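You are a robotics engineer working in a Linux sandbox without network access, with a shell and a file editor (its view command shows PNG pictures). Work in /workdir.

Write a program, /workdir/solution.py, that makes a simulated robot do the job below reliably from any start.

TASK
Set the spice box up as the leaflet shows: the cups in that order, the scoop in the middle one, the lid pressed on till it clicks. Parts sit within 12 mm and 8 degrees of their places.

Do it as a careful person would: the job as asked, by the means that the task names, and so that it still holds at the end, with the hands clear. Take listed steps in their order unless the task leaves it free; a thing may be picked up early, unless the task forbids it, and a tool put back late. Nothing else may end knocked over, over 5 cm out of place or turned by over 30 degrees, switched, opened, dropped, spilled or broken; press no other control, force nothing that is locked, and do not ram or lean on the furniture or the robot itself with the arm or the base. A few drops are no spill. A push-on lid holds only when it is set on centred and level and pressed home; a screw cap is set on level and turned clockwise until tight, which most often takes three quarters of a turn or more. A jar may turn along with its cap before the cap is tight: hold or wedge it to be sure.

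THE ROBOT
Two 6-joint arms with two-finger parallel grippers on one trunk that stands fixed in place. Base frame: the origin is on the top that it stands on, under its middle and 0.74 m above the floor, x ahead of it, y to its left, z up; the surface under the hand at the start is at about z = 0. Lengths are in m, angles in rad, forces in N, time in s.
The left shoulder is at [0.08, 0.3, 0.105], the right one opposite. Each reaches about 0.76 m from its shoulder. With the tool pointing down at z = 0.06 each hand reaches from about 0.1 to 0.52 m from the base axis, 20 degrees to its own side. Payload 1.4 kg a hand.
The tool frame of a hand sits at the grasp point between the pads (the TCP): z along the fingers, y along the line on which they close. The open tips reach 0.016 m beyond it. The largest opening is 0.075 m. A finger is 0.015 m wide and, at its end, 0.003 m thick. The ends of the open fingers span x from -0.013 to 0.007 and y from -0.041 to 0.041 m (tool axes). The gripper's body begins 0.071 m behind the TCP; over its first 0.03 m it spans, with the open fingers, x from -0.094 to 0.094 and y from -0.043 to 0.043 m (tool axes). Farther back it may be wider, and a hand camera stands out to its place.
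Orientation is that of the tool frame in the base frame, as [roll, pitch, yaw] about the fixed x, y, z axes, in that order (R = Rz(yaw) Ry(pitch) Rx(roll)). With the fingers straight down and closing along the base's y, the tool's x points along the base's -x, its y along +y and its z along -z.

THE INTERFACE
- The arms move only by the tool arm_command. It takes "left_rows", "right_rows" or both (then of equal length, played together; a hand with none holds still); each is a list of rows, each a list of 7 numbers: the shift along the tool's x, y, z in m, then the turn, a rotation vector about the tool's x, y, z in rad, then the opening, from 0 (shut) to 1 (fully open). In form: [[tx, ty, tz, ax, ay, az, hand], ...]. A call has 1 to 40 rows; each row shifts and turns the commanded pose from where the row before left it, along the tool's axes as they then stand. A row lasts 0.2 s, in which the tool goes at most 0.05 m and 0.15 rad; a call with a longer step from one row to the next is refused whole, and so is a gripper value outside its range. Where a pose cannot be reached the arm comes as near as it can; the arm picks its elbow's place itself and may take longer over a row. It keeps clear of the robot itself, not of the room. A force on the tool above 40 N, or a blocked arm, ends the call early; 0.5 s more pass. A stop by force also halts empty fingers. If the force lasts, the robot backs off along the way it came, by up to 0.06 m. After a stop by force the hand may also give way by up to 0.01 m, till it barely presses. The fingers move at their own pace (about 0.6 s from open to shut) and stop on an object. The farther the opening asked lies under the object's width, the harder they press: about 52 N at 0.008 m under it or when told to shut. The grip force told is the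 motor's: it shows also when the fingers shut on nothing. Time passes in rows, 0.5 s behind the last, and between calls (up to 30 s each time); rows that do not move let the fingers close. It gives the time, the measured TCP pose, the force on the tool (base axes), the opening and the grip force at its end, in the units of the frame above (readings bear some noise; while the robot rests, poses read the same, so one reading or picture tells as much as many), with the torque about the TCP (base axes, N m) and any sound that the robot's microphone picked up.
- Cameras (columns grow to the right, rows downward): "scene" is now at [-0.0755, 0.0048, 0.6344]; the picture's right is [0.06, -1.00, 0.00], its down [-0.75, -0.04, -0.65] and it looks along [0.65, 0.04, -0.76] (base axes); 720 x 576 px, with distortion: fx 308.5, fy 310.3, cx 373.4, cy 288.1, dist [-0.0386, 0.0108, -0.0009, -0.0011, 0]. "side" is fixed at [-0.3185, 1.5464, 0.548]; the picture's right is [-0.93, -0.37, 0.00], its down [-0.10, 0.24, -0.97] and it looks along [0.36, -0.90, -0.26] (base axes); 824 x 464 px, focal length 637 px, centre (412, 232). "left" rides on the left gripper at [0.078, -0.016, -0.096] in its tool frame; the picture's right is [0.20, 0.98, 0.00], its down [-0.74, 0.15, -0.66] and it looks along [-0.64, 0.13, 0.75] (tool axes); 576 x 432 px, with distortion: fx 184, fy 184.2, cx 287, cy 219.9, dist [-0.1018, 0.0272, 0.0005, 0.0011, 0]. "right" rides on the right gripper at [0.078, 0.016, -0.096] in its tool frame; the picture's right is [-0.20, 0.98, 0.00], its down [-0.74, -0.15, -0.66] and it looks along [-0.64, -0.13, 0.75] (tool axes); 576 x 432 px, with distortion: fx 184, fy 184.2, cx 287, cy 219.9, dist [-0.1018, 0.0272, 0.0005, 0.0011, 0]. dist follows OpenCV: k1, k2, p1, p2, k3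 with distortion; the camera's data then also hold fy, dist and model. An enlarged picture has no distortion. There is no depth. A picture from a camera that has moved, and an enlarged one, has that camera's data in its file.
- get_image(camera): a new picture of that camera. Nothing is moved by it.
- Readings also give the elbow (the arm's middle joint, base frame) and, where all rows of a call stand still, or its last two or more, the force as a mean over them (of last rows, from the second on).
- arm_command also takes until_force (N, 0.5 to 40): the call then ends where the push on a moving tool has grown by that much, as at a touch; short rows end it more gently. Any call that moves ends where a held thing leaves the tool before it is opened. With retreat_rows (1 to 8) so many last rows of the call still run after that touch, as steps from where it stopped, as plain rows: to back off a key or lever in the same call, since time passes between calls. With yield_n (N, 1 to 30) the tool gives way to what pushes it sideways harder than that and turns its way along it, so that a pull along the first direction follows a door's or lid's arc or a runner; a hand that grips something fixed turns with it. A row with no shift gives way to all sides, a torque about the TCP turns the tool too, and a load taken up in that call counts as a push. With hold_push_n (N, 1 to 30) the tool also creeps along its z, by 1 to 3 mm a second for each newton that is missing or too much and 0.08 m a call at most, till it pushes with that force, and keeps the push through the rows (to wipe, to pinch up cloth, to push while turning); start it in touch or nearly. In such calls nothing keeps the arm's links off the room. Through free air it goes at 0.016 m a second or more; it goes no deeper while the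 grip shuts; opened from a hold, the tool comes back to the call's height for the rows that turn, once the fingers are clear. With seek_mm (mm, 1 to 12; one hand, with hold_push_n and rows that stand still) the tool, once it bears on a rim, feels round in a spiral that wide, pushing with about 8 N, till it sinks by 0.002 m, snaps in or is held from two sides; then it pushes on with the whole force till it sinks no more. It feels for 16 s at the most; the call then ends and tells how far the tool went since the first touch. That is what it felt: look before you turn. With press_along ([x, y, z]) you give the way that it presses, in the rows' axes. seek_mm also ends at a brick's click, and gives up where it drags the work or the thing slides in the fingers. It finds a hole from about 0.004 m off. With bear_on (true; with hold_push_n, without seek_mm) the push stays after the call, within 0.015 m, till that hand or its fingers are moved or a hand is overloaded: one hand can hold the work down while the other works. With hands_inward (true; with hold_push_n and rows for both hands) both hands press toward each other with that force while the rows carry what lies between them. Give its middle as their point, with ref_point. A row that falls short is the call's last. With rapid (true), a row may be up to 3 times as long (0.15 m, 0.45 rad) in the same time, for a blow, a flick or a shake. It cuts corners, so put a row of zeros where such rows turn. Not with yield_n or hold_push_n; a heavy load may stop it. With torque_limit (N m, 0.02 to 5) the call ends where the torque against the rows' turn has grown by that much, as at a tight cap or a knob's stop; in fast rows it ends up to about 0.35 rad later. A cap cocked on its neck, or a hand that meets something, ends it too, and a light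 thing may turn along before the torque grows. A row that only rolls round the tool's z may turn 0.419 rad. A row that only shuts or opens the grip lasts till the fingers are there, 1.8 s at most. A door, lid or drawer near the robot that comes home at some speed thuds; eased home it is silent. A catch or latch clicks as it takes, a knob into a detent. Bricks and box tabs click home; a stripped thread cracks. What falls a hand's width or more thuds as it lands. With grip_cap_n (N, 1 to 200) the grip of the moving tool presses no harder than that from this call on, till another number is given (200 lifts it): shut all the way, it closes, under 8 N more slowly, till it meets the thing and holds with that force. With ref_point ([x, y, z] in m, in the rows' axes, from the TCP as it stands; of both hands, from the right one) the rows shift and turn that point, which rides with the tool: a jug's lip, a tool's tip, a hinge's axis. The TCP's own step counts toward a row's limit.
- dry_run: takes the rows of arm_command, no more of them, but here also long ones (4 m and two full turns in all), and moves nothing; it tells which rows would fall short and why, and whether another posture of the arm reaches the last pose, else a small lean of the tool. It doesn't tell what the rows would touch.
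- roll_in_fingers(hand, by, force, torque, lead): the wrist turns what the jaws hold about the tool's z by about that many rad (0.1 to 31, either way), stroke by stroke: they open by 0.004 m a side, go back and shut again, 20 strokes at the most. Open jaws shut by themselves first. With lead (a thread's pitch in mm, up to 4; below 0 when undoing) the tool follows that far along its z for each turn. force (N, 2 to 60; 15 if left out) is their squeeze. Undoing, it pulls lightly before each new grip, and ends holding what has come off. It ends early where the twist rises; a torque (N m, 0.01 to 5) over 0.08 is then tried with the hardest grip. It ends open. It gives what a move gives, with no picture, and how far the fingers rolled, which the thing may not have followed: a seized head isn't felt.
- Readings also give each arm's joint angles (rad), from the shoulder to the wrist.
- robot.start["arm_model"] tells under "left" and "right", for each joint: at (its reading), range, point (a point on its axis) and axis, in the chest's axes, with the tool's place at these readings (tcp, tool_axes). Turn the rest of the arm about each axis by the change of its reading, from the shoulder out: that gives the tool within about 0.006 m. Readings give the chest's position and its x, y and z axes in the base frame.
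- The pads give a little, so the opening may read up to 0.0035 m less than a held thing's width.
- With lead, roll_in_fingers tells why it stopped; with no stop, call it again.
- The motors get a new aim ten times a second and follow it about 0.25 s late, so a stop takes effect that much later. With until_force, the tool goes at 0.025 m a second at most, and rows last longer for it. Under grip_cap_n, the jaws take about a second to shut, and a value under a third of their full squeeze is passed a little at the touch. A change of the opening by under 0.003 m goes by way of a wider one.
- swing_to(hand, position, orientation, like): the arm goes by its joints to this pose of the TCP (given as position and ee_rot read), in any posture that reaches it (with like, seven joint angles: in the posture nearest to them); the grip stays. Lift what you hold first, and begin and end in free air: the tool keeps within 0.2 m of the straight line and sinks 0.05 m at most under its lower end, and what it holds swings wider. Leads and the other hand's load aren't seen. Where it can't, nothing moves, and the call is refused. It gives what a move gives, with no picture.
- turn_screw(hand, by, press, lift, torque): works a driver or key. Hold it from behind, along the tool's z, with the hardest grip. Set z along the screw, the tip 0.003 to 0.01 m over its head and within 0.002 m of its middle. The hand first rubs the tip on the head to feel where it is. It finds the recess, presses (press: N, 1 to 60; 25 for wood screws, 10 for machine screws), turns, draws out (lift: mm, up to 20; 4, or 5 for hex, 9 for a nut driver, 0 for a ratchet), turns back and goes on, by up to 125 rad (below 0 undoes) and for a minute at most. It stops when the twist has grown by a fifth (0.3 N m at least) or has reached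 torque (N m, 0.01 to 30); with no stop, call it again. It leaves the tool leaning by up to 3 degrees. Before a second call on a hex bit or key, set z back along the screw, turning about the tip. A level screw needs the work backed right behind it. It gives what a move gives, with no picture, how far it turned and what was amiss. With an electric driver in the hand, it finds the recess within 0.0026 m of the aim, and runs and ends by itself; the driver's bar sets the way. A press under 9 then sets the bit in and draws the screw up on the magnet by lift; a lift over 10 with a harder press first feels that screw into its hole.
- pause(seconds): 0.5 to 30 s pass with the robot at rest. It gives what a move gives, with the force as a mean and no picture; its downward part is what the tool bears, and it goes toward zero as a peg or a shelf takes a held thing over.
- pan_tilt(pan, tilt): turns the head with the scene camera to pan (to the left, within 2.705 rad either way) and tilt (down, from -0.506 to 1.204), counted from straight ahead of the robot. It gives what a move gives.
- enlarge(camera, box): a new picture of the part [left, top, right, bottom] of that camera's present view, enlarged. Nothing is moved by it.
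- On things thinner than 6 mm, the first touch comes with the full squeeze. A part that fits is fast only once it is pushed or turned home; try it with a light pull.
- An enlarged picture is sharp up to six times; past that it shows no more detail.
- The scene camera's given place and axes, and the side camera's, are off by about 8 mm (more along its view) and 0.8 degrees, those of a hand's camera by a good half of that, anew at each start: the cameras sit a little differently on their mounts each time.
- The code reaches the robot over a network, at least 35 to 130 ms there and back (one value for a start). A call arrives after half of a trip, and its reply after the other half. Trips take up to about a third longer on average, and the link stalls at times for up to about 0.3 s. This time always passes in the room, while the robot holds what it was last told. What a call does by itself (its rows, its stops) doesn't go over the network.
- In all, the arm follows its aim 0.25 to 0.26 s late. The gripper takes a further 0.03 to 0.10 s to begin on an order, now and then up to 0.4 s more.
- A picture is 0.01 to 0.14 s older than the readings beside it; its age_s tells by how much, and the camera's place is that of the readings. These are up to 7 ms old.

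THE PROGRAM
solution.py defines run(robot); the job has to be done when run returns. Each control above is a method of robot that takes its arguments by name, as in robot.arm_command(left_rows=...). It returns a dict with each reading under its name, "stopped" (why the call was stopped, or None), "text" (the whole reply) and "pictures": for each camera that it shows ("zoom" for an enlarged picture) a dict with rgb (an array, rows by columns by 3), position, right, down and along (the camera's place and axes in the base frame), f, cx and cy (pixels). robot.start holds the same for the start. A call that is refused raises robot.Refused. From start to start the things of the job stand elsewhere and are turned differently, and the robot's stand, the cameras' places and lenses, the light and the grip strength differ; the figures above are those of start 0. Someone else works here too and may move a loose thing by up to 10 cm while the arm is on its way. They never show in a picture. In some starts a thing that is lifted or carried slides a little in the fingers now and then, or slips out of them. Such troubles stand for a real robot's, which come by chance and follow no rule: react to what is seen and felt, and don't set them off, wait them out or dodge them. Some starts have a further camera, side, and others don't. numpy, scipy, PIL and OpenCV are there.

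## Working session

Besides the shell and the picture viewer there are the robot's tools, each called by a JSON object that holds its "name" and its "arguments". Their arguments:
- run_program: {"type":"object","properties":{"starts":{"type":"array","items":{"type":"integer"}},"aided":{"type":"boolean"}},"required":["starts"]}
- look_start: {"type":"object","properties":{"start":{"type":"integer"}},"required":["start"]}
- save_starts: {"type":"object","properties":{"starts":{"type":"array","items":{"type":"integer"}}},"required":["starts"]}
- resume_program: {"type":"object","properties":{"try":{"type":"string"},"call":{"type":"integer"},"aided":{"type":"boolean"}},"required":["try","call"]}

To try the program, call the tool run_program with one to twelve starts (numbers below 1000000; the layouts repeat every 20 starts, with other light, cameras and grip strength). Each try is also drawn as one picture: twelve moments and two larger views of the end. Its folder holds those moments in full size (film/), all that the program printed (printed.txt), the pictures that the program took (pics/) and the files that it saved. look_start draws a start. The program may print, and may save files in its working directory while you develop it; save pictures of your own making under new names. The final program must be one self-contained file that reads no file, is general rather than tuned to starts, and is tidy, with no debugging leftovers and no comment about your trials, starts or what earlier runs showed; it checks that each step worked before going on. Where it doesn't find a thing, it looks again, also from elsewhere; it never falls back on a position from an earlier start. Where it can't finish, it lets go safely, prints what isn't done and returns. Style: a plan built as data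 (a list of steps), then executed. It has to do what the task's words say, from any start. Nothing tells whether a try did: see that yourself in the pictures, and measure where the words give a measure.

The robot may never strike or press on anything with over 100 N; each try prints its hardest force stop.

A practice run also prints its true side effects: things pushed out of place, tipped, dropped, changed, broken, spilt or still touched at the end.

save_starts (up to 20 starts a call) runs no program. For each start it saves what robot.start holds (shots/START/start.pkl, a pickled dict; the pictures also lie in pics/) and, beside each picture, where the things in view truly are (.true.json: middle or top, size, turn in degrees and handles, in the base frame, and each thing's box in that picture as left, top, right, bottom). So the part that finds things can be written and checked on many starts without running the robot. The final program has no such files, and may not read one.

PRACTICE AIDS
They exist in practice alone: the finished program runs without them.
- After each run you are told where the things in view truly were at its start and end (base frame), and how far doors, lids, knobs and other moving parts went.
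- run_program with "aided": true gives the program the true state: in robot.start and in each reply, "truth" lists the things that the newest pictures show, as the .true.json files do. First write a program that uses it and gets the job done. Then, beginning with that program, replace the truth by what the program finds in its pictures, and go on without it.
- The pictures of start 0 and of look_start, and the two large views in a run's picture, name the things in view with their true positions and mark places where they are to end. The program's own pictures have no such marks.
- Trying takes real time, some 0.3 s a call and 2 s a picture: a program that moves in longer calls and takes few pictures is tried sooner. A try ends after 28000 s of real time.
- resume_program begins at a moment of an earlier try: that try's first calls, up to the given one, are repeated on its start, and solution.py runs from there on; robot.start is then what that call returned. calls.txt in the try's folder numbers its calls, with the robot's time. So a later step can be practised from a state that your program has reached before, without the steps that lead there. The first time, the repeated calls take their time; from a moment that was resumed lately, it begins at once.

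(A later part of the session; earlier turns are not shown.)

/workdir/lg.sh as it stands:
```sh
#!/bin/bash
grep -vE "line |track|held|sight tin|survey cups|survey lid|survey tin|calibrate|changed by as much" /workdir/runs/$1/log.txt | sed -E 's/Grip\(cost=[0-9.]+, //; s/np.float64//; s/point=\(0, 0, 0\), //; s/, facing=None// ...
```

{"name": "run_program", "arguments": {"starts": [60,27,30,33,36,45,57,58], "aided": true}}

```text
start 60: the program ran to its end; ended at 1949 s after 1166 calls; force stops 0; side effects: none; picture: runs/037_start60/film.png
truly, at the start (base frame, m): round spice tin middle [0.354, -0.034, 0.025], turned -4.0 degrees; turmeric cup middle [0.578, 0.2, 0.021], turned -34.0 degrees; red chilli cup middle [0.416, 0.182, 0.025], turned 29.0 degrees; coconut cup middle [0.307, 0.278, 0.025], turned -102.0 degrees; mustard seed cup middle [0.283, 0.173, 0.025], turned 108.0 degrees; pink salt cup middle [0.43, 0.407, 0.021], turned -5.0 degrees; cardamom cup middle [0.176, 0.184, 0.021], turned 138.0 degrees; cumin cup middle [0.393, 0.281, 0.025], turned 33.0 degrees; spice scoop middle [0.221, -0.277, 0.008], turned 94.0 degrees; spice tin lid middle [0.378, -0.29, 0.023], turned -89.0 degrees; teal tray middle [0.361, -0.32, 0.006], turned -89.0 degrees; blue tray middle [0.369, 0.235, 0.006], turned -90.0 degrees; leaflet middle [0.64, -0.116, 0.133], turned -90.0 degrees
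truly, at the end (base frame, m): round spice tin middle [0.354, -0.034, 0.025], turned -4.0 degrees; turmeric cup middle [0.354, -0.035, 0.025], turned -57.0 degrees; red chilli cup middle [0.413, -0.032, 0.025], turned 28.0 degrees; coconut cup middle [0.385, -0.085, 0.025], turned -172.0 degrees; mustard seed cup middle [0.325, -0.085, 0.025], turned 87.0 degrees; pink salt cup middle [0.294, -0.035, 0.025], turned -45.0 degrees; cardamom cup middle [0.322, 0.017, 0.025], turned 69.0 degrees; cumin cup middle [0.382, 0.02, 0.025], turned -87.0 degrees; spice scoop middle [0.222, -0.277, 0.009], turned 97.0 degrees; spice tin lid middle [0.378, -0.29, 0.023], turned -89.0 degrees
Trouble at 'put the turmeric cup in its place': the left arm was stopped as it rose: stopped in row 8 (left hand): the held thing left the tool; the commanded pose is now the measured one.
Trouble at 'put the turmeric cup in its place': the left arm was stopped on its way: the arm fell short.
Trouble at 'put the chilli cup in its place': the hand's camera does not find the chilli where it was.
Trouble at 'lay the scoop in the middle cup': the scoop is not in the fingers.
Trouble at 'lay the scoop in the middle cup': the scoop is nowhere to be seen.
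Trouble at 'lay the scoop in the middle cup': the scoop is nowhere to be seen.
Trouble at 'lay the scoop in the middle cup': the scoop is nowhere to be seen.
Trouble at 'lay the scoop in the middle cup': the scoop is nowhere to be seen.
Trouble at 'lay the scoop in the middle cup': the scoop is nowhere to be seen.
Not done: lay the scoop in the middle cup; press the lid on till it clicks.

start 27: the program ran to its end; ended at 648 s after 366 calls; force stops 0; side effects: none; picture: runs/037_start27/film.png
truly, at the start (base frame, m): round spice tin middle [0.367, 0.073, 0.025], turned -95.0 degrees; turmeric cup middle [0.197, 0.176, 0.021], turned 115.0 degrees; red chilli cup middle [0.44, 0.27, 0.025], turned -176.0 degrees; coconut cup middle [0.162, 0.003, 0.021], turned -47.0 degrees; mustard seed cup middle [0.286, 0.379, 0.025], turned -90.0 degrees; pink salt cup middle [0.153, 0.344, 0.021], turned 13.0 degrees; cardamom cup middle [0.547, 0.335, 0.021], turned 153.0 degrees; cumin cup middle [0.37, 0.438, 0.025], turned 15.0 degrees; spice scoop middle [0.29, -0.321, 0.018], turned 93.0 degrees; spice tin lid middle [0.34, -0.159, 0.023], turned -94.0 degrees; blue tray middle [0.369, 0.335, 0.006], turned -90.0 degrees; teal tray middle [0.369, -0.19, 0.006], turned -91.0 degrees; leaflet middle [0.633, 0.064, 0.133], turned -91.0 degrees; blue basket middle [0.414, -0.688, 0.018], turned 0.0 degrees; folded yellow t-shirt middle [0.187, -0.655, 0.01], turned -91.0 degrees; folded yellow t-shirt middle [0.183, -0.659, 0.03], turned -89.0 degrees
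truly, at the end (base frame, m): round spice tin middle [0.367, 0.074, 0.025], turned -95.0 degrees; turmeric cup middle [0.367, 0.074, 0.025], turned 94.0 degrees; red chilli cup middle [0.425, 0.075, 0.025], turned -176.0 degrees; coconut cup middle [0.395, 0.026, 0.025], turned -45.0 degrees; mustard seed cup middle [0.337, 0.021, 0.025], turned -75.0 degrees; pink salt cup middle [0.307, 0.074, 0.025], turned -77.0 degrees; cardamom cup middle [0.337, 0.126, 0.025], turned 75.0 degrees; cumin cup middle [0.396, 0.125, 0.025], turned 40.0 degrees; spice scoop middle [0.368, 0.074, 0.039], turned -90.0 degrees; spice tin lid middle [0.367, 0.074, 0.06], turned -75.0 degrees
Trouble at 'put the mustard cup in its place': the hand's camera does not find the mustard where it was.
The spice box is set up.

start 30: the program ran to its end; ended at 733 s after 351 calls; force stops 0; side effects: none; picture: runs/037_start30/film.png
truly, at the start (base frame, m): round spice tin middle [0.397, -0.224, 0.025], turned -93.0 degrees; turmeric cup middle [0.567, 0.0, 0.021], turned -93.0 degrees; red chilli cup middle [0.179, -0.137, 0.021], turned 65.0 degrees; coconut cup middle [0.442, -0.054, 0.025], turned 116.0 degrees; mustard seed cup middle [0.286, -0.039, 0.025], turned -99.0 degrees; pink salt cup middle [0.466, 0.077, 0.025], turned -90.0 degrees; cardamom cup middle [0.139, 0.052, 0.021], turned -54.0 degrees; cumin cup middle [0.369, 0.035, 0.025], turned -90.0 degrees; spice scoop middle [0.251, -0.606, 0.011], turned 165.0 degrees; spice tin lid middle [0.384, -0.464, 0.023], turned -86.0 degrees; leaflet middle [0.629, -0.269, 0.133], turned -88.0 degrees; teal tray middle [0.368, -0.495, 0.006], turned -86.0 degrees; blue tray middle [0.369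, 0.035, 0.006], turned -90.0 degrees
truly, at the end (base frame, m): round spice tin middle [0.397, -0.224, 0.025], turned -93.0 degrees; turmeric cup middle [0.397, -0.222, 0.025], turned -163.0 degrees; red chilli cup middle [0.458, -0.227, 0.025], turned 11.0 degrees; coconut cup middle [0.426, -0.273, 0.025], turned 16.0 degrees; mustard seed cup middle [0.368, -0.275, 0.025], turned -119.0 degrees; pink salt cup middle [0.338, -0.225, 0.025], turned -140.0 degrees; cardamom cup middle [0.369, -0.172, 0.025], turned -24.0 degrees; cumin cup middle [0.429, -0.173, 0.025], turned -80.0 degrees; spice scoop middle [0.397, -0.223, 0.039], turned -91.0 degrees; spice tin lid middle [0.397, -0.224, 0.06], turned -46.0 degrees
The spice box is set up.

start 33: the program ran to its end; ended at 737 s after 334 calls; force stops 0; side effects: none; picture: runs/037_start33/film.png
truly, at the start (base frame, m): round spice tin middle [0.317, -0.184, 0.025], turned -90.0 degrees; turmeric cup middle [0.304, 0.26, 0.021], turned -6.0 degrees; red chilli cup middle [0.402, 0.041, 0.025], turned -90.0 degrees; coconut cup middle [0.141, 0.07, 0.021], turned 5.0 degrees; mustard seed cup middle [0.236, 0.129, 0.025], turned -90.0 degrees; pink salt cup middle [0.034, 0.133, 0.021], turned -35.0 degrees; cardamom cup middle [0.159, -0.018, 0.021], turned 15.0 degrees; cumin cup middle [0.52, 0.092, 0.021], turned -61.0 degrees; spice scoop middle [0.265, -0.566, 0.01], turned 47.0 degrees; spice tin lid middle [0.302, -0.419, 0.023], turned -81.0 degrees; leaflet middle [0.578, -0.227, 0.133], turned -92.0 degrees; teal tray middle [0.289, -0.451, 0.006], turned -81.0 degrees; blue tray middle [0.319, 0.085, 0.006], turned -90.0 degrees
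truly, at the end (base frame, m): round spice tin middle [0.317, -0.183, 0.025], turned -90.0 degrees; turmeric cup middle [0.318, -0.184, 0.025], turned -55.0 degrees; red chilli cup middle [0.375, -0.182, 0.025], turned -130.0 degrees; coconut cup middle [0.347, -0.233, 0.025], turned -147.0 degrees; mustard seed cup middle [0.289, -0.236, 0.025], turned -114.0 degrees; pink salt cup middle [0.256, -0.186, 0.025], turned -154.0 degrees; cardamom cup middle [0.285, -0.135, 0.025], turned 6.0 degrees; cumin cup middle [0.343, -0.132, 0.025], turned -95.0 degrees; spice scoop middle [0.319, -0.183, 0.039], turned -89.0 degrees; spice tin lid middle [0.317, -0.183, 0.06], turned -31.0 degrees
Trouble at 'put the pink salt cup in its place': the hand's camera does not find the pink salt where it was.
The spice box is set up.

start 36: the program ran to its end; ended at 823 s after 442 calls; force stops 0; side effects: none; picture: runs/037_start36/film.png
truly, at the start (base frame, m): round spice tin middle [0.393, -0.047, 0.025], turned -102.0 degrees; turmeric cup middle [0.168, 0.326, 0.021], turned 70.0 degrees; red chilli cup middle [0.196, 0.167, 0.021], turned 170.0 degrees; coconut cup middle [0.183, 0.073, 0.021], turned 91.0 degrees; mustard seed cup middle [0.382, 0.278, 0.025], turned 90.0 degrees; pink salt cup middle [0.486, 0.267, 0.025], turned 76.0 degrees; cardamom cup middle [0.179, -0.106, 0.021], turned -109.0 degrees; cumin cup middle [0.384, 0.358, 0.025], turned -14.0 degrees; spice tin lid middle [0.399, -0.298, 0.023], turned -86.0 degrees; blue tray middle [0.388, 0.257, 0.006], turned -89.0 degrees; teal tray middle [0.383, -0.329, 0.006], turned -86.0 degrees; leaflet middle [0.647, -0.003, 0.133], turned -90.0 degrees
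truly, at the end (base frame, m): round spice tin middle [0.394, -0.046, 0.025], turned -102.0 degrees; turmeric cup middle [0.393, -0.045, 0.025], turned -22.0 degrees; red chilli cup middle [0.451, -0.046, 0.025], turned 99.0 degrees; coconut cup middle [0.423, -0.097, 0.025], turned 112.0 degrees; mustard seed cup middle [0.363, -0.098, 0.025], turned 30.0 degrees; pink salt cup middle [0.334, -0.047, 0.025], turned 56.0 degrees; cardamom cup middle [0.363, 0.006, 0.025], turned -118.0 degrees; cumin cup middle [0.423, 0.005, 0.025], turned -145.0 degrees; spice scoop middle [0.394, -0.046, 0.039], turned -88.0 degrees; spice tin lid middle [0.394, -0.046, 0.06], turned -46.0 degrees
Trouble at 'put the turmeric cup in its place': the fingers met something beside the turmeric.
The spice box is set up.

start 45: the program ran to its end; ended at 705 s after 430 calls; force stops 0; side effects: none; picture: runs/037_start45/film.png
truly, at the start (base frame, m): round spice tin middle [0.378, -0.036, 0.025], turned -87.0 degrees; turmeric cup middle [0.377, 0.317, 0.025], turned 47.0 degrees; red chilli cup middle [0.481, 0.267, 0.025], turned -171.0 degrees; coconut cup middle [0.422, 0.146, 0.025], turned -136.0 degrees; mustard seed cup middle [0.19, 0.101, 0.021], turned -97.0 degrees; pink salt cup middle [0.391, 0.429, 0.021], turned -157.0 degrees; cardamom cup middle [0.291, 0.209, 0.025], turned -15.0 degrees; cumin cup middle [0.161, 0.251, 0.021], turned 108.0 degrees; spice scoop middle [0.251, -0.204, 0.01], turned -126.0 degrees; spice tin lid middle [0.391, -0.333, 0.023], turned 82.0 degrees; teal tray middle [0.363, -0.308, 0.006], turned -93.0 degrees; blue tray middle [0.389, 0.225, 0.006], turned -90.0 degrees; leaflet middle [0.649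, 0.0, 0.133], turned -90.0 degrees
truly, at the end (base frame, m): round spice tin middle [0.378, -0.035, 0.025], turned -86.0 degrees; turmeric cup middle [0.377, -0.035, 0.025], turned 21.0 degrees; red chilli cup middle [0.436, -0.033, 0.025], turned -171.0 degrees; coconut cup middle [0.409, -0.085, 0.025], turned 174.0 degrees; mustard seed cup middle [0.348, -0.088, 0.025], turned -127.0 degrees; pink salt cup middle [0.318, -0.038, 0.025], turned 163.0 degrees; cardamom cup middle [0.345, 0.015, 0.025], turned -74.0 degrees; cumin cup middle [0.404, 0.018, 0.025], turned 158.0 degrees; spice scoop middle [0.377, -0.035, 0.039], turned -87.0 degrees; spice tin lid middle [0.378, -0.035, 0.06], turned 132.0 degrees
Trouble at 'put the turmeric cup in its place': the hand's camera does not find the turmeric where it was.
The spice box is set up.

start 57: the program ran to its end; ended at 651 s after 332 calls; force stops 0; side effects: none; picture: runs/037_start57/film.png
truly, at the start (base frame, m): round spice tin middle [0.415, -0.033, 0.025], turned -99.0 degrees; turmeric cup middle [0.27, 0.327, 0.025], turned 130.0 degrees; red chilli cup middle [0.566, 0.268, 0.021], turned 61.0 degrees; coconut cup middle [0.27, 0.205, 0.025], turned -121.0 degrees; mustard seed cup middle [0.228, 0.007, 0.021], turned -112.0 degrees; pink salt cup middle [0.439, 0.319, 0.025], turned 83.0 degrees; cardamom cup middle [0.354, 0.317, 0.025], turned -84.0 degrees; cumin cup middle [0.403, 0.131, 0.025], turned 75.0 degrees; spice scoop middle [0.242, -0.374, 0.01], turned -178.0 degrees; spice tin lid middle [0.393, -0.294, 0.023], turned -99.0 degrees; teal tray middle [0.371, -0.321, 0.006], turned -99.0 degrees; blue tray middle [0.369, 0.235, 0.006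], turned -90.0 degrees; leaflet middle [0.645, -0.011, 0.133], turned -90.0 degrees
truly, at the end (base frame, m): round spice tin middle [0.414, -0.033, 0.025], turned -99.0 degrees; turmeric cup middle [0.412, -0.034, 0.025], turned 65.0 degrees; red chilli cup middle [0.475, -0.032, 0.025], turned 50.0 degrees; coconut cup middle [0.445, -0.083, 0.025], turned -172.0 degrees; mustard seed cup middle [0.386, -0.084, 0.025], turned -132.0 degrees; pink salt cup middle [0.354, -0.036, 0.025], turned 62.0 degrees; cardamom cup middle [0.382, 0.018, 0.025], turned -176.0 degrees; cumin cup middle [0.441, 0.02, 0.025], turned 84.0 degrees; spice scoop middle [0.414, -0.034, 0.039], turned -89.0 degrees; spice tin lid middle [0.414, -0.033, 0.06], turned -59.0 degrees
The spice box is set up.

start 58: the program ran to its end; ended at 616 s after 325 calls; force stops 0; side effects: none; picture: runs/037_start58/film.png
truly, at the start (base frame, m): round spice tin middle [0.274, -0.068, 0.025], turned -173.0 degrees; turmeric cup middle [0.513, 0.242, 0.021], turned -42.0 degrees; red chilli cup middle [0.402, 0.141, 0.025], turned -90.0 degrees; coconut cup middle [0.319, 0.097, 0.025], turned -90.0 degrees; mustard seed cup middle [0.084, 0.15, 0.021], turned -48.0 degrees; pink salt cup middle [0.398, 0.257, 0.025], turned 101.0 degrees; cardamom cup middle [0.223, 0.129, 0.025], turned -2.0 degrees; cumin cup middle [0.319, 0.185, 0.025], turned -90.0 degrees; spice scoop middle [0.192, -0.401, 0.007], turned 83.0 degrees; spice tin lid middle [0.346, -0.311, 0.023], turned -88.0 degrees; teal tray middle [0.329, -0.342, 0.006], turned -88.0 degrees; blue tray middle [0.319, 0.185, 0.006], turned -90.0 degrees; leaflet middle [0.597, -0.062, 0.133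], turned -92.0 degrees
truly, at the end (base frame, m): round spice tin middle [0.274, -0.068, 0.025], turned -173.0 degrees; turmeric cup middle [0.273, -0.066, 0.025], turned -92.0 degrees; red chilli cup middle [0.332, -0.066, 0.025], turned -71.0 degrees; coconut cup middle [0.303, -0.118, 0.025], turned -130.0 degrees; mustard seed cup middle [0.244, -0.119, 0.025], turned -107.0 degrees; pink salt cup middle [0.215, -0.068, 0.025], turned 81.0 degrees; cardamom cup middle [0.244, -0.017, 0.025], turned -41.0 degrees; cumin cup middle [0.303, -0.016, 0.025], turned 170.0 degrees; spice scoop middle [0.272, -0.067, 0.039], turned -89.0 degrees; spice tin lid middle [0.274, -0.068, 0.06], turned -29.0 degrees
Trouble at 'press the lid on till it clicks': the hand's camera does not find the lid where it was.
The spice box is set up.
```

```bash
cd /workdir; for s in 27 33 45 58 36; do echo == $s; ./lg.sh 037_start$s 200 | grep -B4 -A2 TROUBLE; done; echo == 60;  ./lg.sh 037_start60 200 | sed -n '1,/SEATED chilli/p' | head -50
```

```text
== 27
[111 176s]   SEATED coconut [-1.35  1.99  0.  ] true [ 27 -48  -4] tilt 0
[113 189s] TAKE mustard left cost 0.8 tilt 14 yaw 30 depth=0.012, slide=0.004
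[115 197s]   sight mustard 1.0 [ 0.3  -3.75  2.96] [0.92 0.31] z 47.0 true [-8 21  1]
[117 199s]   sight mustard 0.052 [12.5  -7.13  1.69] [-0.27 -0.41] z 47.4 true [-47  85   1]
[117 199s] TROUBLE the hand's camera does not find the mustard where it was
[134 210s] SURVEY chil [-2 23  0] coco [-1 22  0] seated ['turmeric', 'chilli', 'coconut'] spots 22
[134 210s] TAKE mustard left cost 1.0 tilt 14 yaw 10 depth=0.012, slide=0.004
== 33
[138 301s]   SEATED mustard [0.3  0.16 0.  ] true [-29 -52  -4] tilt 0
[146 314s] TAKE pink salt right cost 0.5 tilt 20 yaw 130 depth=0.012, slide=0.004
[149 331s]   sight pink salt 0.927 [-0.79  1.92  2.83] [-0.61 -0.22] z 46.8 true [-2 -5  5]
[151 334s]   sight pink salt 0.083 [-3.42 -5.48  5.9 ] [ 0.04 -0.22] z 51.5 true [-56  -1  10]
[151 334s] TROUBLE the hand's camera does not find the pink salt where it was
[164 353s] SURVEY chil [ 1 -7  0] coco [ 1 -6  0] seated ['turmeric', 'chilli', 'coconut', 'mustard'] spots 26
[172 353s] TAKE pink salt right cost 0.4 tilt 20 yaw 100 depth=0.012, slide=0.004
== 45
[24 26s] SURVEY chil [  1 -10  -2] coco [ 1 -9 -2] seated [] spots 16
[24 26s] TAKE turmeric left cost 0.0 tilt 20 yaw 0 depth=0.012, slide=0.004
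[30 52s]   sight turmeric 0.844 [-5.77  8.48  0.75] [ 0.43 -0.47] z 44.7 true [-4 -3 -1]
[32 54s]   sight turmeric 0.083 [-22.67  -9.66  17.65] [-0.1  0.3] z 61.5 true [-22  79  15]
[32 54s] TROUBLE the hand's camera does not find the turmeric where it was
[46 67s] SURVEY chil [  1 -10  -2] coco [ 1 -9 -2] seated [] spots 16
[46 67s] TAKE turmeric left cost 0.0 tilt 20 yaw -20 depth=0.012, slide=0.004
== 58
[274 519s]   SEATED scoop [0.46 0.09 0.14] [-0.16  0.18 -0.18] true [-2 11 -5] tilt 0 yaw -89
[274 519s] TAKE lid right cost 0.0 tilt 20 yaw 0 depth=0.017, slide=0
[276 529s]   sight lid 0.7522119 [ 1.88 -6.57 -2.63] [ 0.37 -0.57] z 38.4 true [-2  7 -3]
[278 532s]   sight lid 0.0877193 [ -5.37 -12.3   21.69] [0.13 0.33] z 61.0 true [-20  52  20]
[278 532s] TROUBLE the hand's camera does not find the lid where it was
[291 544s] SURVEY chil [-2 11  0] coco [-1 12  0] scoo [-1 11  0] y-89/-89 seated ['turmeric', 'chilli', 'coconut', 'mustard', 'pink salt', 'cardamom', 'cumin', 'scoop'] spots 21
[291 544s] TAKE lid right cost 0.0 tilt 20 yaw -10 depth=0.017, slide=0
== 36
[31 27s] TAKE turmeric left cost 2.0 tilt 20 yaw 40 depth=0.012, slide=0.004
[37 55s]   sight turmeric 0.979 [-4.18 15.2  -0.55] [ 0.92 -0.91] z 43.4 true [6 9 1]
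[39 58s]   sight turmeric 0.688 [-1.    0.29 -0.03] [-0.16 -0.26] z 43.5 true [7 2 2]
[41 60s]   down turmeric short 15.263 [-0.41 -0.22 15.26]
[41 60s] TROUBLE the fingers met something beside the turmeric
[55 72s] SURVEY chil [12 -2  2] coco [14  1  2] seated [] spots 15
[107 72s] TAKE turmeric left cost 3.7 tilt 14 yaw 40 depth=0.012, slide=-0.004
== 60
[25 27s]   survey fallen
[26 27s] SURVEY chil [12  2 -2] coco [11  2 -2] seated [] spots 19
[26 27s] TAKE turmeric left cost 0.9 tilt 30 yaw -10 depth=0.012, slide=0.004
[32 64s]   sight turmeric 0.885 [-3.55 -0.54 -2.45] [ 0.28 -0.22] z 41.5 true [6 0 0]
[34 66s]   sight turmeric 0.896 [-1.21 -0.22 -0.49] [-0.75 -0.14] z 43.2 true [6 0 1]
[36 70s]   down turmeric short -1.744 [-0.72 -0.5  -1.74]
[56 88s]   survey fallen 0.81 [0.59 0.25 0.02] t179 0.51 [0.56 0.24 0.04] t125 0.43 [0.1  0.65 0.06] t84 0.20 [0.48 0.15 0.07] t44
[57 88s] SURVEY chil [12  2 -2] coco [11  2 -2] seated [] spots 17
[57 88s] TAKE turmeric left cost 36.6 tilt 40 yaw -10 depth=-0.007, slide=0
[60 116s]   sight turmeric 0.7583006 [-0.1   0.26 -6.27] [-0.12  0.02] z 21.5 true [  7   0 -20]
[63 123s]   down turmeric short 1.408 [ 1.64 -0.02  1.41]
[65 128s] REST turmeric [0.13 0.11 0.03] 0.0 0.0 tilt -30.0 cost 29.353
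[69 141s]   touch at -11.227 [0.8 0.8 5.5] [ 3  2 -9] t108/88
[86 159s]   survey fallen 0.69 [0.14 0.11 0.  ] t91 0.50 [ 0.14  0.12 -0.  ] t93 0.40 [0.1  0.65 0.05] t85 0.20 [ 0.59  0.18 -0.03] t46
[87 159s] SURVEY chil [12  2 -2] coco [11  2 -2] t91/88 seated [] spots 15
[94 159s] TAKE turmeric left cost 3.9 tilt 25 yaw 0 depth=0.009, slide=0
[97 188s]   sight turmeric 0.6874945 [-3.04 -0.7   0.63] [57.29 -0.67] z 28.4 true [7 0 0] t89/88
[107 204s] TAKE turmeric left cost 4.1 tilt 0 yaw 0 depth=0.009, slide=0
[110 221s]   sight turmeric 0.59375143 [ 0.   -0.54 -1.58] [57.26 -1.31] z 26.9 true [ 7 -1 -1] t91/88
[114 230s]   down turmeric short -0.869 [ 0.13 -0.44 -0.87]
[116 235s] REST turmeric [0.22 0.05 0.03] 0.0 -40.0 tilt 50.0 cost 4.684
[120 246s]   touch at -3.107 [2.  1.4 9.7] [  6  -1 -26] t38/46
[124 260s] TROUBLE the left arm was stopped on its way: the arm fell short
[137 266s] SURVEY chil [12  2 -2] coco [11  2 -2] seated [] spots 13
[137 266s] TAKE turmeric left cost 0.0 tilt 20 yaw -60 depth=0.012, slide=0.004
[140 287s]   sight turmeric 0.854 [-0.62 -0.56 -2.12] [1.02 0.15] z 41.9 true [7 1 0]
[142 290s]   sight turmeric 0.958 [-1.61 -0.55 -0.23] [-0.12 -0.02] z 43.3 true [7 1 1]
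[144 293s]   down turmeric short 0.698 [-0.37  0.53  0.7 ]
[147 298s] DELIVER turmeric cost 0.0 yaw -50
[161 314s]   lowered turmeric short -0.149 [-1.1  1.9  0. ] true [ 0 -1 -4] tilt 1
[165 320s]   SEATED turmeric [ 0.06 -2.13  0.  ] true [ 0 -1 -4] tilt 0
[165 320s] TAKE chilli left cost 0.3 tilt 25 yaw -20 depth=0.012, slide=0.004
[167 325s]   sight chilli 1.0 [-4.62  0.21 -0.29] [ 0.56 -0.15] z 43.7 true [ 7  2 -2]
[169 328s]   sight chilli 0.094 [-11.89  -7.76   4.13] [0.18 0.12] z 48.0 true [-42 -46   2]
[169 328s] TROUBLE the hand's camera does not find the chilli where it was
[185 342s] SURVEY chil [12  2 -2] coco [11  2 -2] seated ['turmeric'] spots 19
[185 342s] TAKE chilli left cost 0.2 tilt 25 yaw -10 depth=0.012, slide=0.004
[188 364s]   sight chilli 0.927 [-3.4  -0.1  -0.81] [-0.04 -0.01] z 43.2 true [ 9  2 -3]
[190 367s]   sight chilli 1.0 [-0.7  -0.76  0.35] [-0.02 -0.07] z 43.9 true [ 9  1 -2]
[193 372s]   down chilli short -2.229 [-0.7   0.21 -2.23]
[196 376s] DELIVER chilli cost 0.1 yaw -10
[207 394s]   lowered chilli short -0.435 [-0.2  0.  -0.3] true [59  2 -3] tilt 1
[211 400s]   SEATED chilli [-0.27  0.13  0.  ] true [59  2 -4] tilt 0
```

```bash
cd /workdir; grep -vE "survey (cups|lid|tin)" runs/037_start60/log.txt | sed -n '/SEATED cumin/,$p' | sed -E 's/(turm|chil|coco|must|pink|card|cumi|lid|tin) \[[^]]*\] //g; s/seated.*//' | head -30 | cut -c1-230
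```

```text
[357 732s]   SEATED cumin [0.36 1.   0.  ] true [28 54 -4] tilt 0
[372 750s]   survey scoop 0.8829253 [ 0.23 -0.28  0.  ]
[372 750s] SURVEY scoo [2 7 0] y95/94 t57/57 
[421 750s] TAKE scoop right cost 26.2 tilt 20 yaw 275 Grip(cost=1, point=(0.022, 0, 0), depth=0.006, facing=3.141592653589793, slide=0, width=0.0075, opening=0.013)
[424 810s]   sight scoop 0.79459256 [-1.62 -4.71  0.93] [-48.04   6.26] z 14.9 true [1 2 1] y93/94 t58/57
[426 816s]   sight scoop 0.6644479 [0.59 0.52 0.27] [-48.16   6.16] z 15.2 true [1 2 1] y93/94 t58/57
[428 819s]   sight scoop 0.6842953 [-0.23  0.05  0.14] [-48.14   6.2 ] z 15.3 true [1 3 1] y93/94 t58/57
[430 829s]   down scoop short 0.204 [-0.99  0.02  0.2 ]
[431 830s] TROUBLE the scoop is not in the fingers
[448 844s]   survey scoop 0.59724206 [ 0.23 -0.28  0.  ]
[464 874s]   survey scoop 0.55171025 [ 0.23 -0.28  0.01]
[465 874s]   survey scoop 0.38265812 [ 0.11 -0.69  0.02]
[481 916s]   survey scoop 0.60087836 [ 0.21 -0.27  0.03]
[494 941s]   survey scoop 0.5453047 [ 0.23 -0.28 -0.  ]
[507 954s]   survey scoop 0.6198403 [ 0.22 -0.28  0.03]
[508 954s]   survey scoop 0.3730246 [ 0.25 -0.63  0.02]
[508 954s] SURVEY 
[522 970s]   survey scoop 0.5396434 [ 0.22 -0.27  0.03]
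[538 994s]   survey scoop 0.561406 [ 0.22 -0.27  0.03]
[554 1029s]   survey scoop 0.54532415 [ 0.22 -0.27  0.03]
[567 1051s]   survey scoop 0.46450928 [ 0.23 -0.28  0.01]
[580 1062s]   survey scoop 0.62001026 [ 0.22 -0.28  0.03]
[581 1062s]   survey scoop 0.40952018 [ 0.26 -0.63  0.02]
[581 1062s] SURVEY 
[581 1062s] TROUBLE the scoop is nowhere to be seen
[595 1076s]   survey scoop 0.601445 [ 0.23 -0.28  0.  ]
[611 1099s]   survey scoop 0.6060556 [ 0.23 -0.28  0.  ]
[627 1134s]   survey scoop 0.5876815 [ 0.23 -0.28  0.01]
[640 1160s]   survey scoop 0.51960015 [ 0.21 -0.27  0.03]
[652 1171s]   survey scoop 0.58181417 [ 0.23 -0.29  0.01]
```

```bash
cd /workdir; wc -l src/*.py; ./lg.sh 037_start60 220 | tail -40
```

```text
   165 src/a_head.py
   196 src/b_view.py
   220 src/b_view_solids.py
   326 src/c_arm.py
   165 src/d_plan.py
    57 src/dev.py
   220 src/e_survey.py
   553 src/f_work.py
    43 src/g_run.py
    20 src/x_collect.py
    21 src/x_drag.py
    18 src/x_hand.py
    30 src/x_look.py
    22 src/x_play.py
     9 src/x_probe.py
    30 src/x_resume.py
    29 src/x_runup.py
    13 src/x_slip.py
    35 src/x_topple.py
    18 src/x_zone.py
  2190 total
[858 1477s]   survey scoop 0.5545769 [ 0.23 -0.28  0.  ]
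[870 1487s]   survey scoop 0.61512214 [ 0.24 -0.29 -0.01]
[871 1487s]   survey scoop 0.37918523 [ 0.26 -0.63  0.02]
[871 1487s] SURVEY chil [10  1  0] coco [9 1 0] seated ['turmeric', 'chilli', 'coconut', 'mustard', 'pink salt', 'cardamom', 'cumin'] spots 30
[871 1487s] TROUBLE the scoop is nowhere to be seen
[885 1500s]   survey scoop 0.59367007 [ 0.23 -0.28  0.  ]
[901 1521s]   survey scoop 0.5936533 [ 0.23 -0.28  0.  ]
[902 1521s]   survey scoop 0.38304958 [ 0.11 -0.7   0.01]
[918 1558s]   survey scoop 0.57885826 [ 0.23 -0.28  0.01]
[932 1581s]   survey scoop 0.56939554 [ 0.23 -0.28  0.  ]
[944 1590s]   survey scoop 0.6505305 [ 0.23 -0.29  0.01]
[945 1590s]   survey scoop 0.37506312 [ 0.26 -0.63  0.02]
[945 1590s] SURVEY chil [9 1 0] coco [9 1 0] seated ['turmeric', 'chilli', 'coconut', 'mustard', 'pink salt', 'cardamom', 'cumin'] spots 28
[958 1603s]   survey scoop 0.60539645 [ 0.23 -0.29  0.  ]
[974 1624s]   survey scoop 0.58033764 [ 0.23 -0.29  0.  ]
[975 1624s]   survey scoop 0.43705717 [ 0.12 -0.71  0.  ]
[991 1661s]   survey scoop 0.5898275 [ 0.23 -0.29  0.  ]
[1004 1686s]   survey scoop 0.5608312 [ 0.23 -0.28  0.  ]
[1016 1694s]   survey scoop 0.631293 [ 0.23 -0.29  0.  ]
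[1017 1694s]   survey scoop 0.38166943 [ 0.26 -0.64  0.01]
[1017 1694s] SURVEY chil [9 1 0] coco [9 1 0] seated ['turmeric', 'chilli', 'coconut', 'mustard', 'pink salt', 'cardamom', 'cumin'] spots 28
[1017 1694s] TROUBLE the scoop is nowhere to be seen
[1031 1708s]   survey scoop 0.59573746 [ 0.23 -0.28  0.  ]
[1047 1736s]   survey scoop 0.5984119 [ 0.23 -0.28  0.  ]
[1048 1736s]   survey scoop 0.38426927 [ 0.11 -0.71  0.01]
[1065 1775s]   survey scoop 0.5604226 [ 0.23 -0.28  0.  ]
[1078 1800s]   survey scoop 0.5261369 [ 0.22 -0.28  0.01]
[1091 1812s]   survey scoop 0.57650137 [ 0.24 -0.29  0.  ]
[1092 1812s]   survey scoop 0.39896983 [ 0.25 -0.63  0.02]
[1092 1812s] SURVEY chil [9 1 0] coco [9 1 0] seated ['turmeric', 'chilli', 'coconut', 'mustard', 'pink salt', 'cardamom', 'cumin'] spots 27
[1106 1832s]   survey scoop 0.59748894 [ 0.23 -0.28  0.  ]
[1122 1858s]   survey scoop 0.5630943 [ 0.23 -0.28  0.01]
[1123 1858s]   survey scoop 0.38373354 [ 0.11 -0.68  0.03]
[1139 1900s]   survey scoop 0.5771507 [ 0.23 -0.28  0.01]
[1152 1925s]   survey scoop 0.4603743 [ 0.22 -0.27  0.02]
[1164 1937s]   survey scoop 0.59375864 [ 0.24 -0.3  -0.01]
[1165 1937s]   survey scoop 0.38022998 [ 0.26 -0.63  0.02]
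[1165 1937s] SURVEY chil [9 1 0] coco [9 1 0] seated ['turmeric', 'chilli', 'coconut', 'mustard', 'pink salt', 'cardamom', 'cumin'] spots 30
[1165 1937s] TROUBLE the scoop is nowhere to be seen
[1166 1937s] END tilt 0 chil [59  2 -4] tilt 0 coco [ 31 -51  -4] tilt 0 tilt 0 tilt 0 tilt 0 tilt 0 scoo [-131 -253  -35] tilt 85 yaw 97 tilt 0
```

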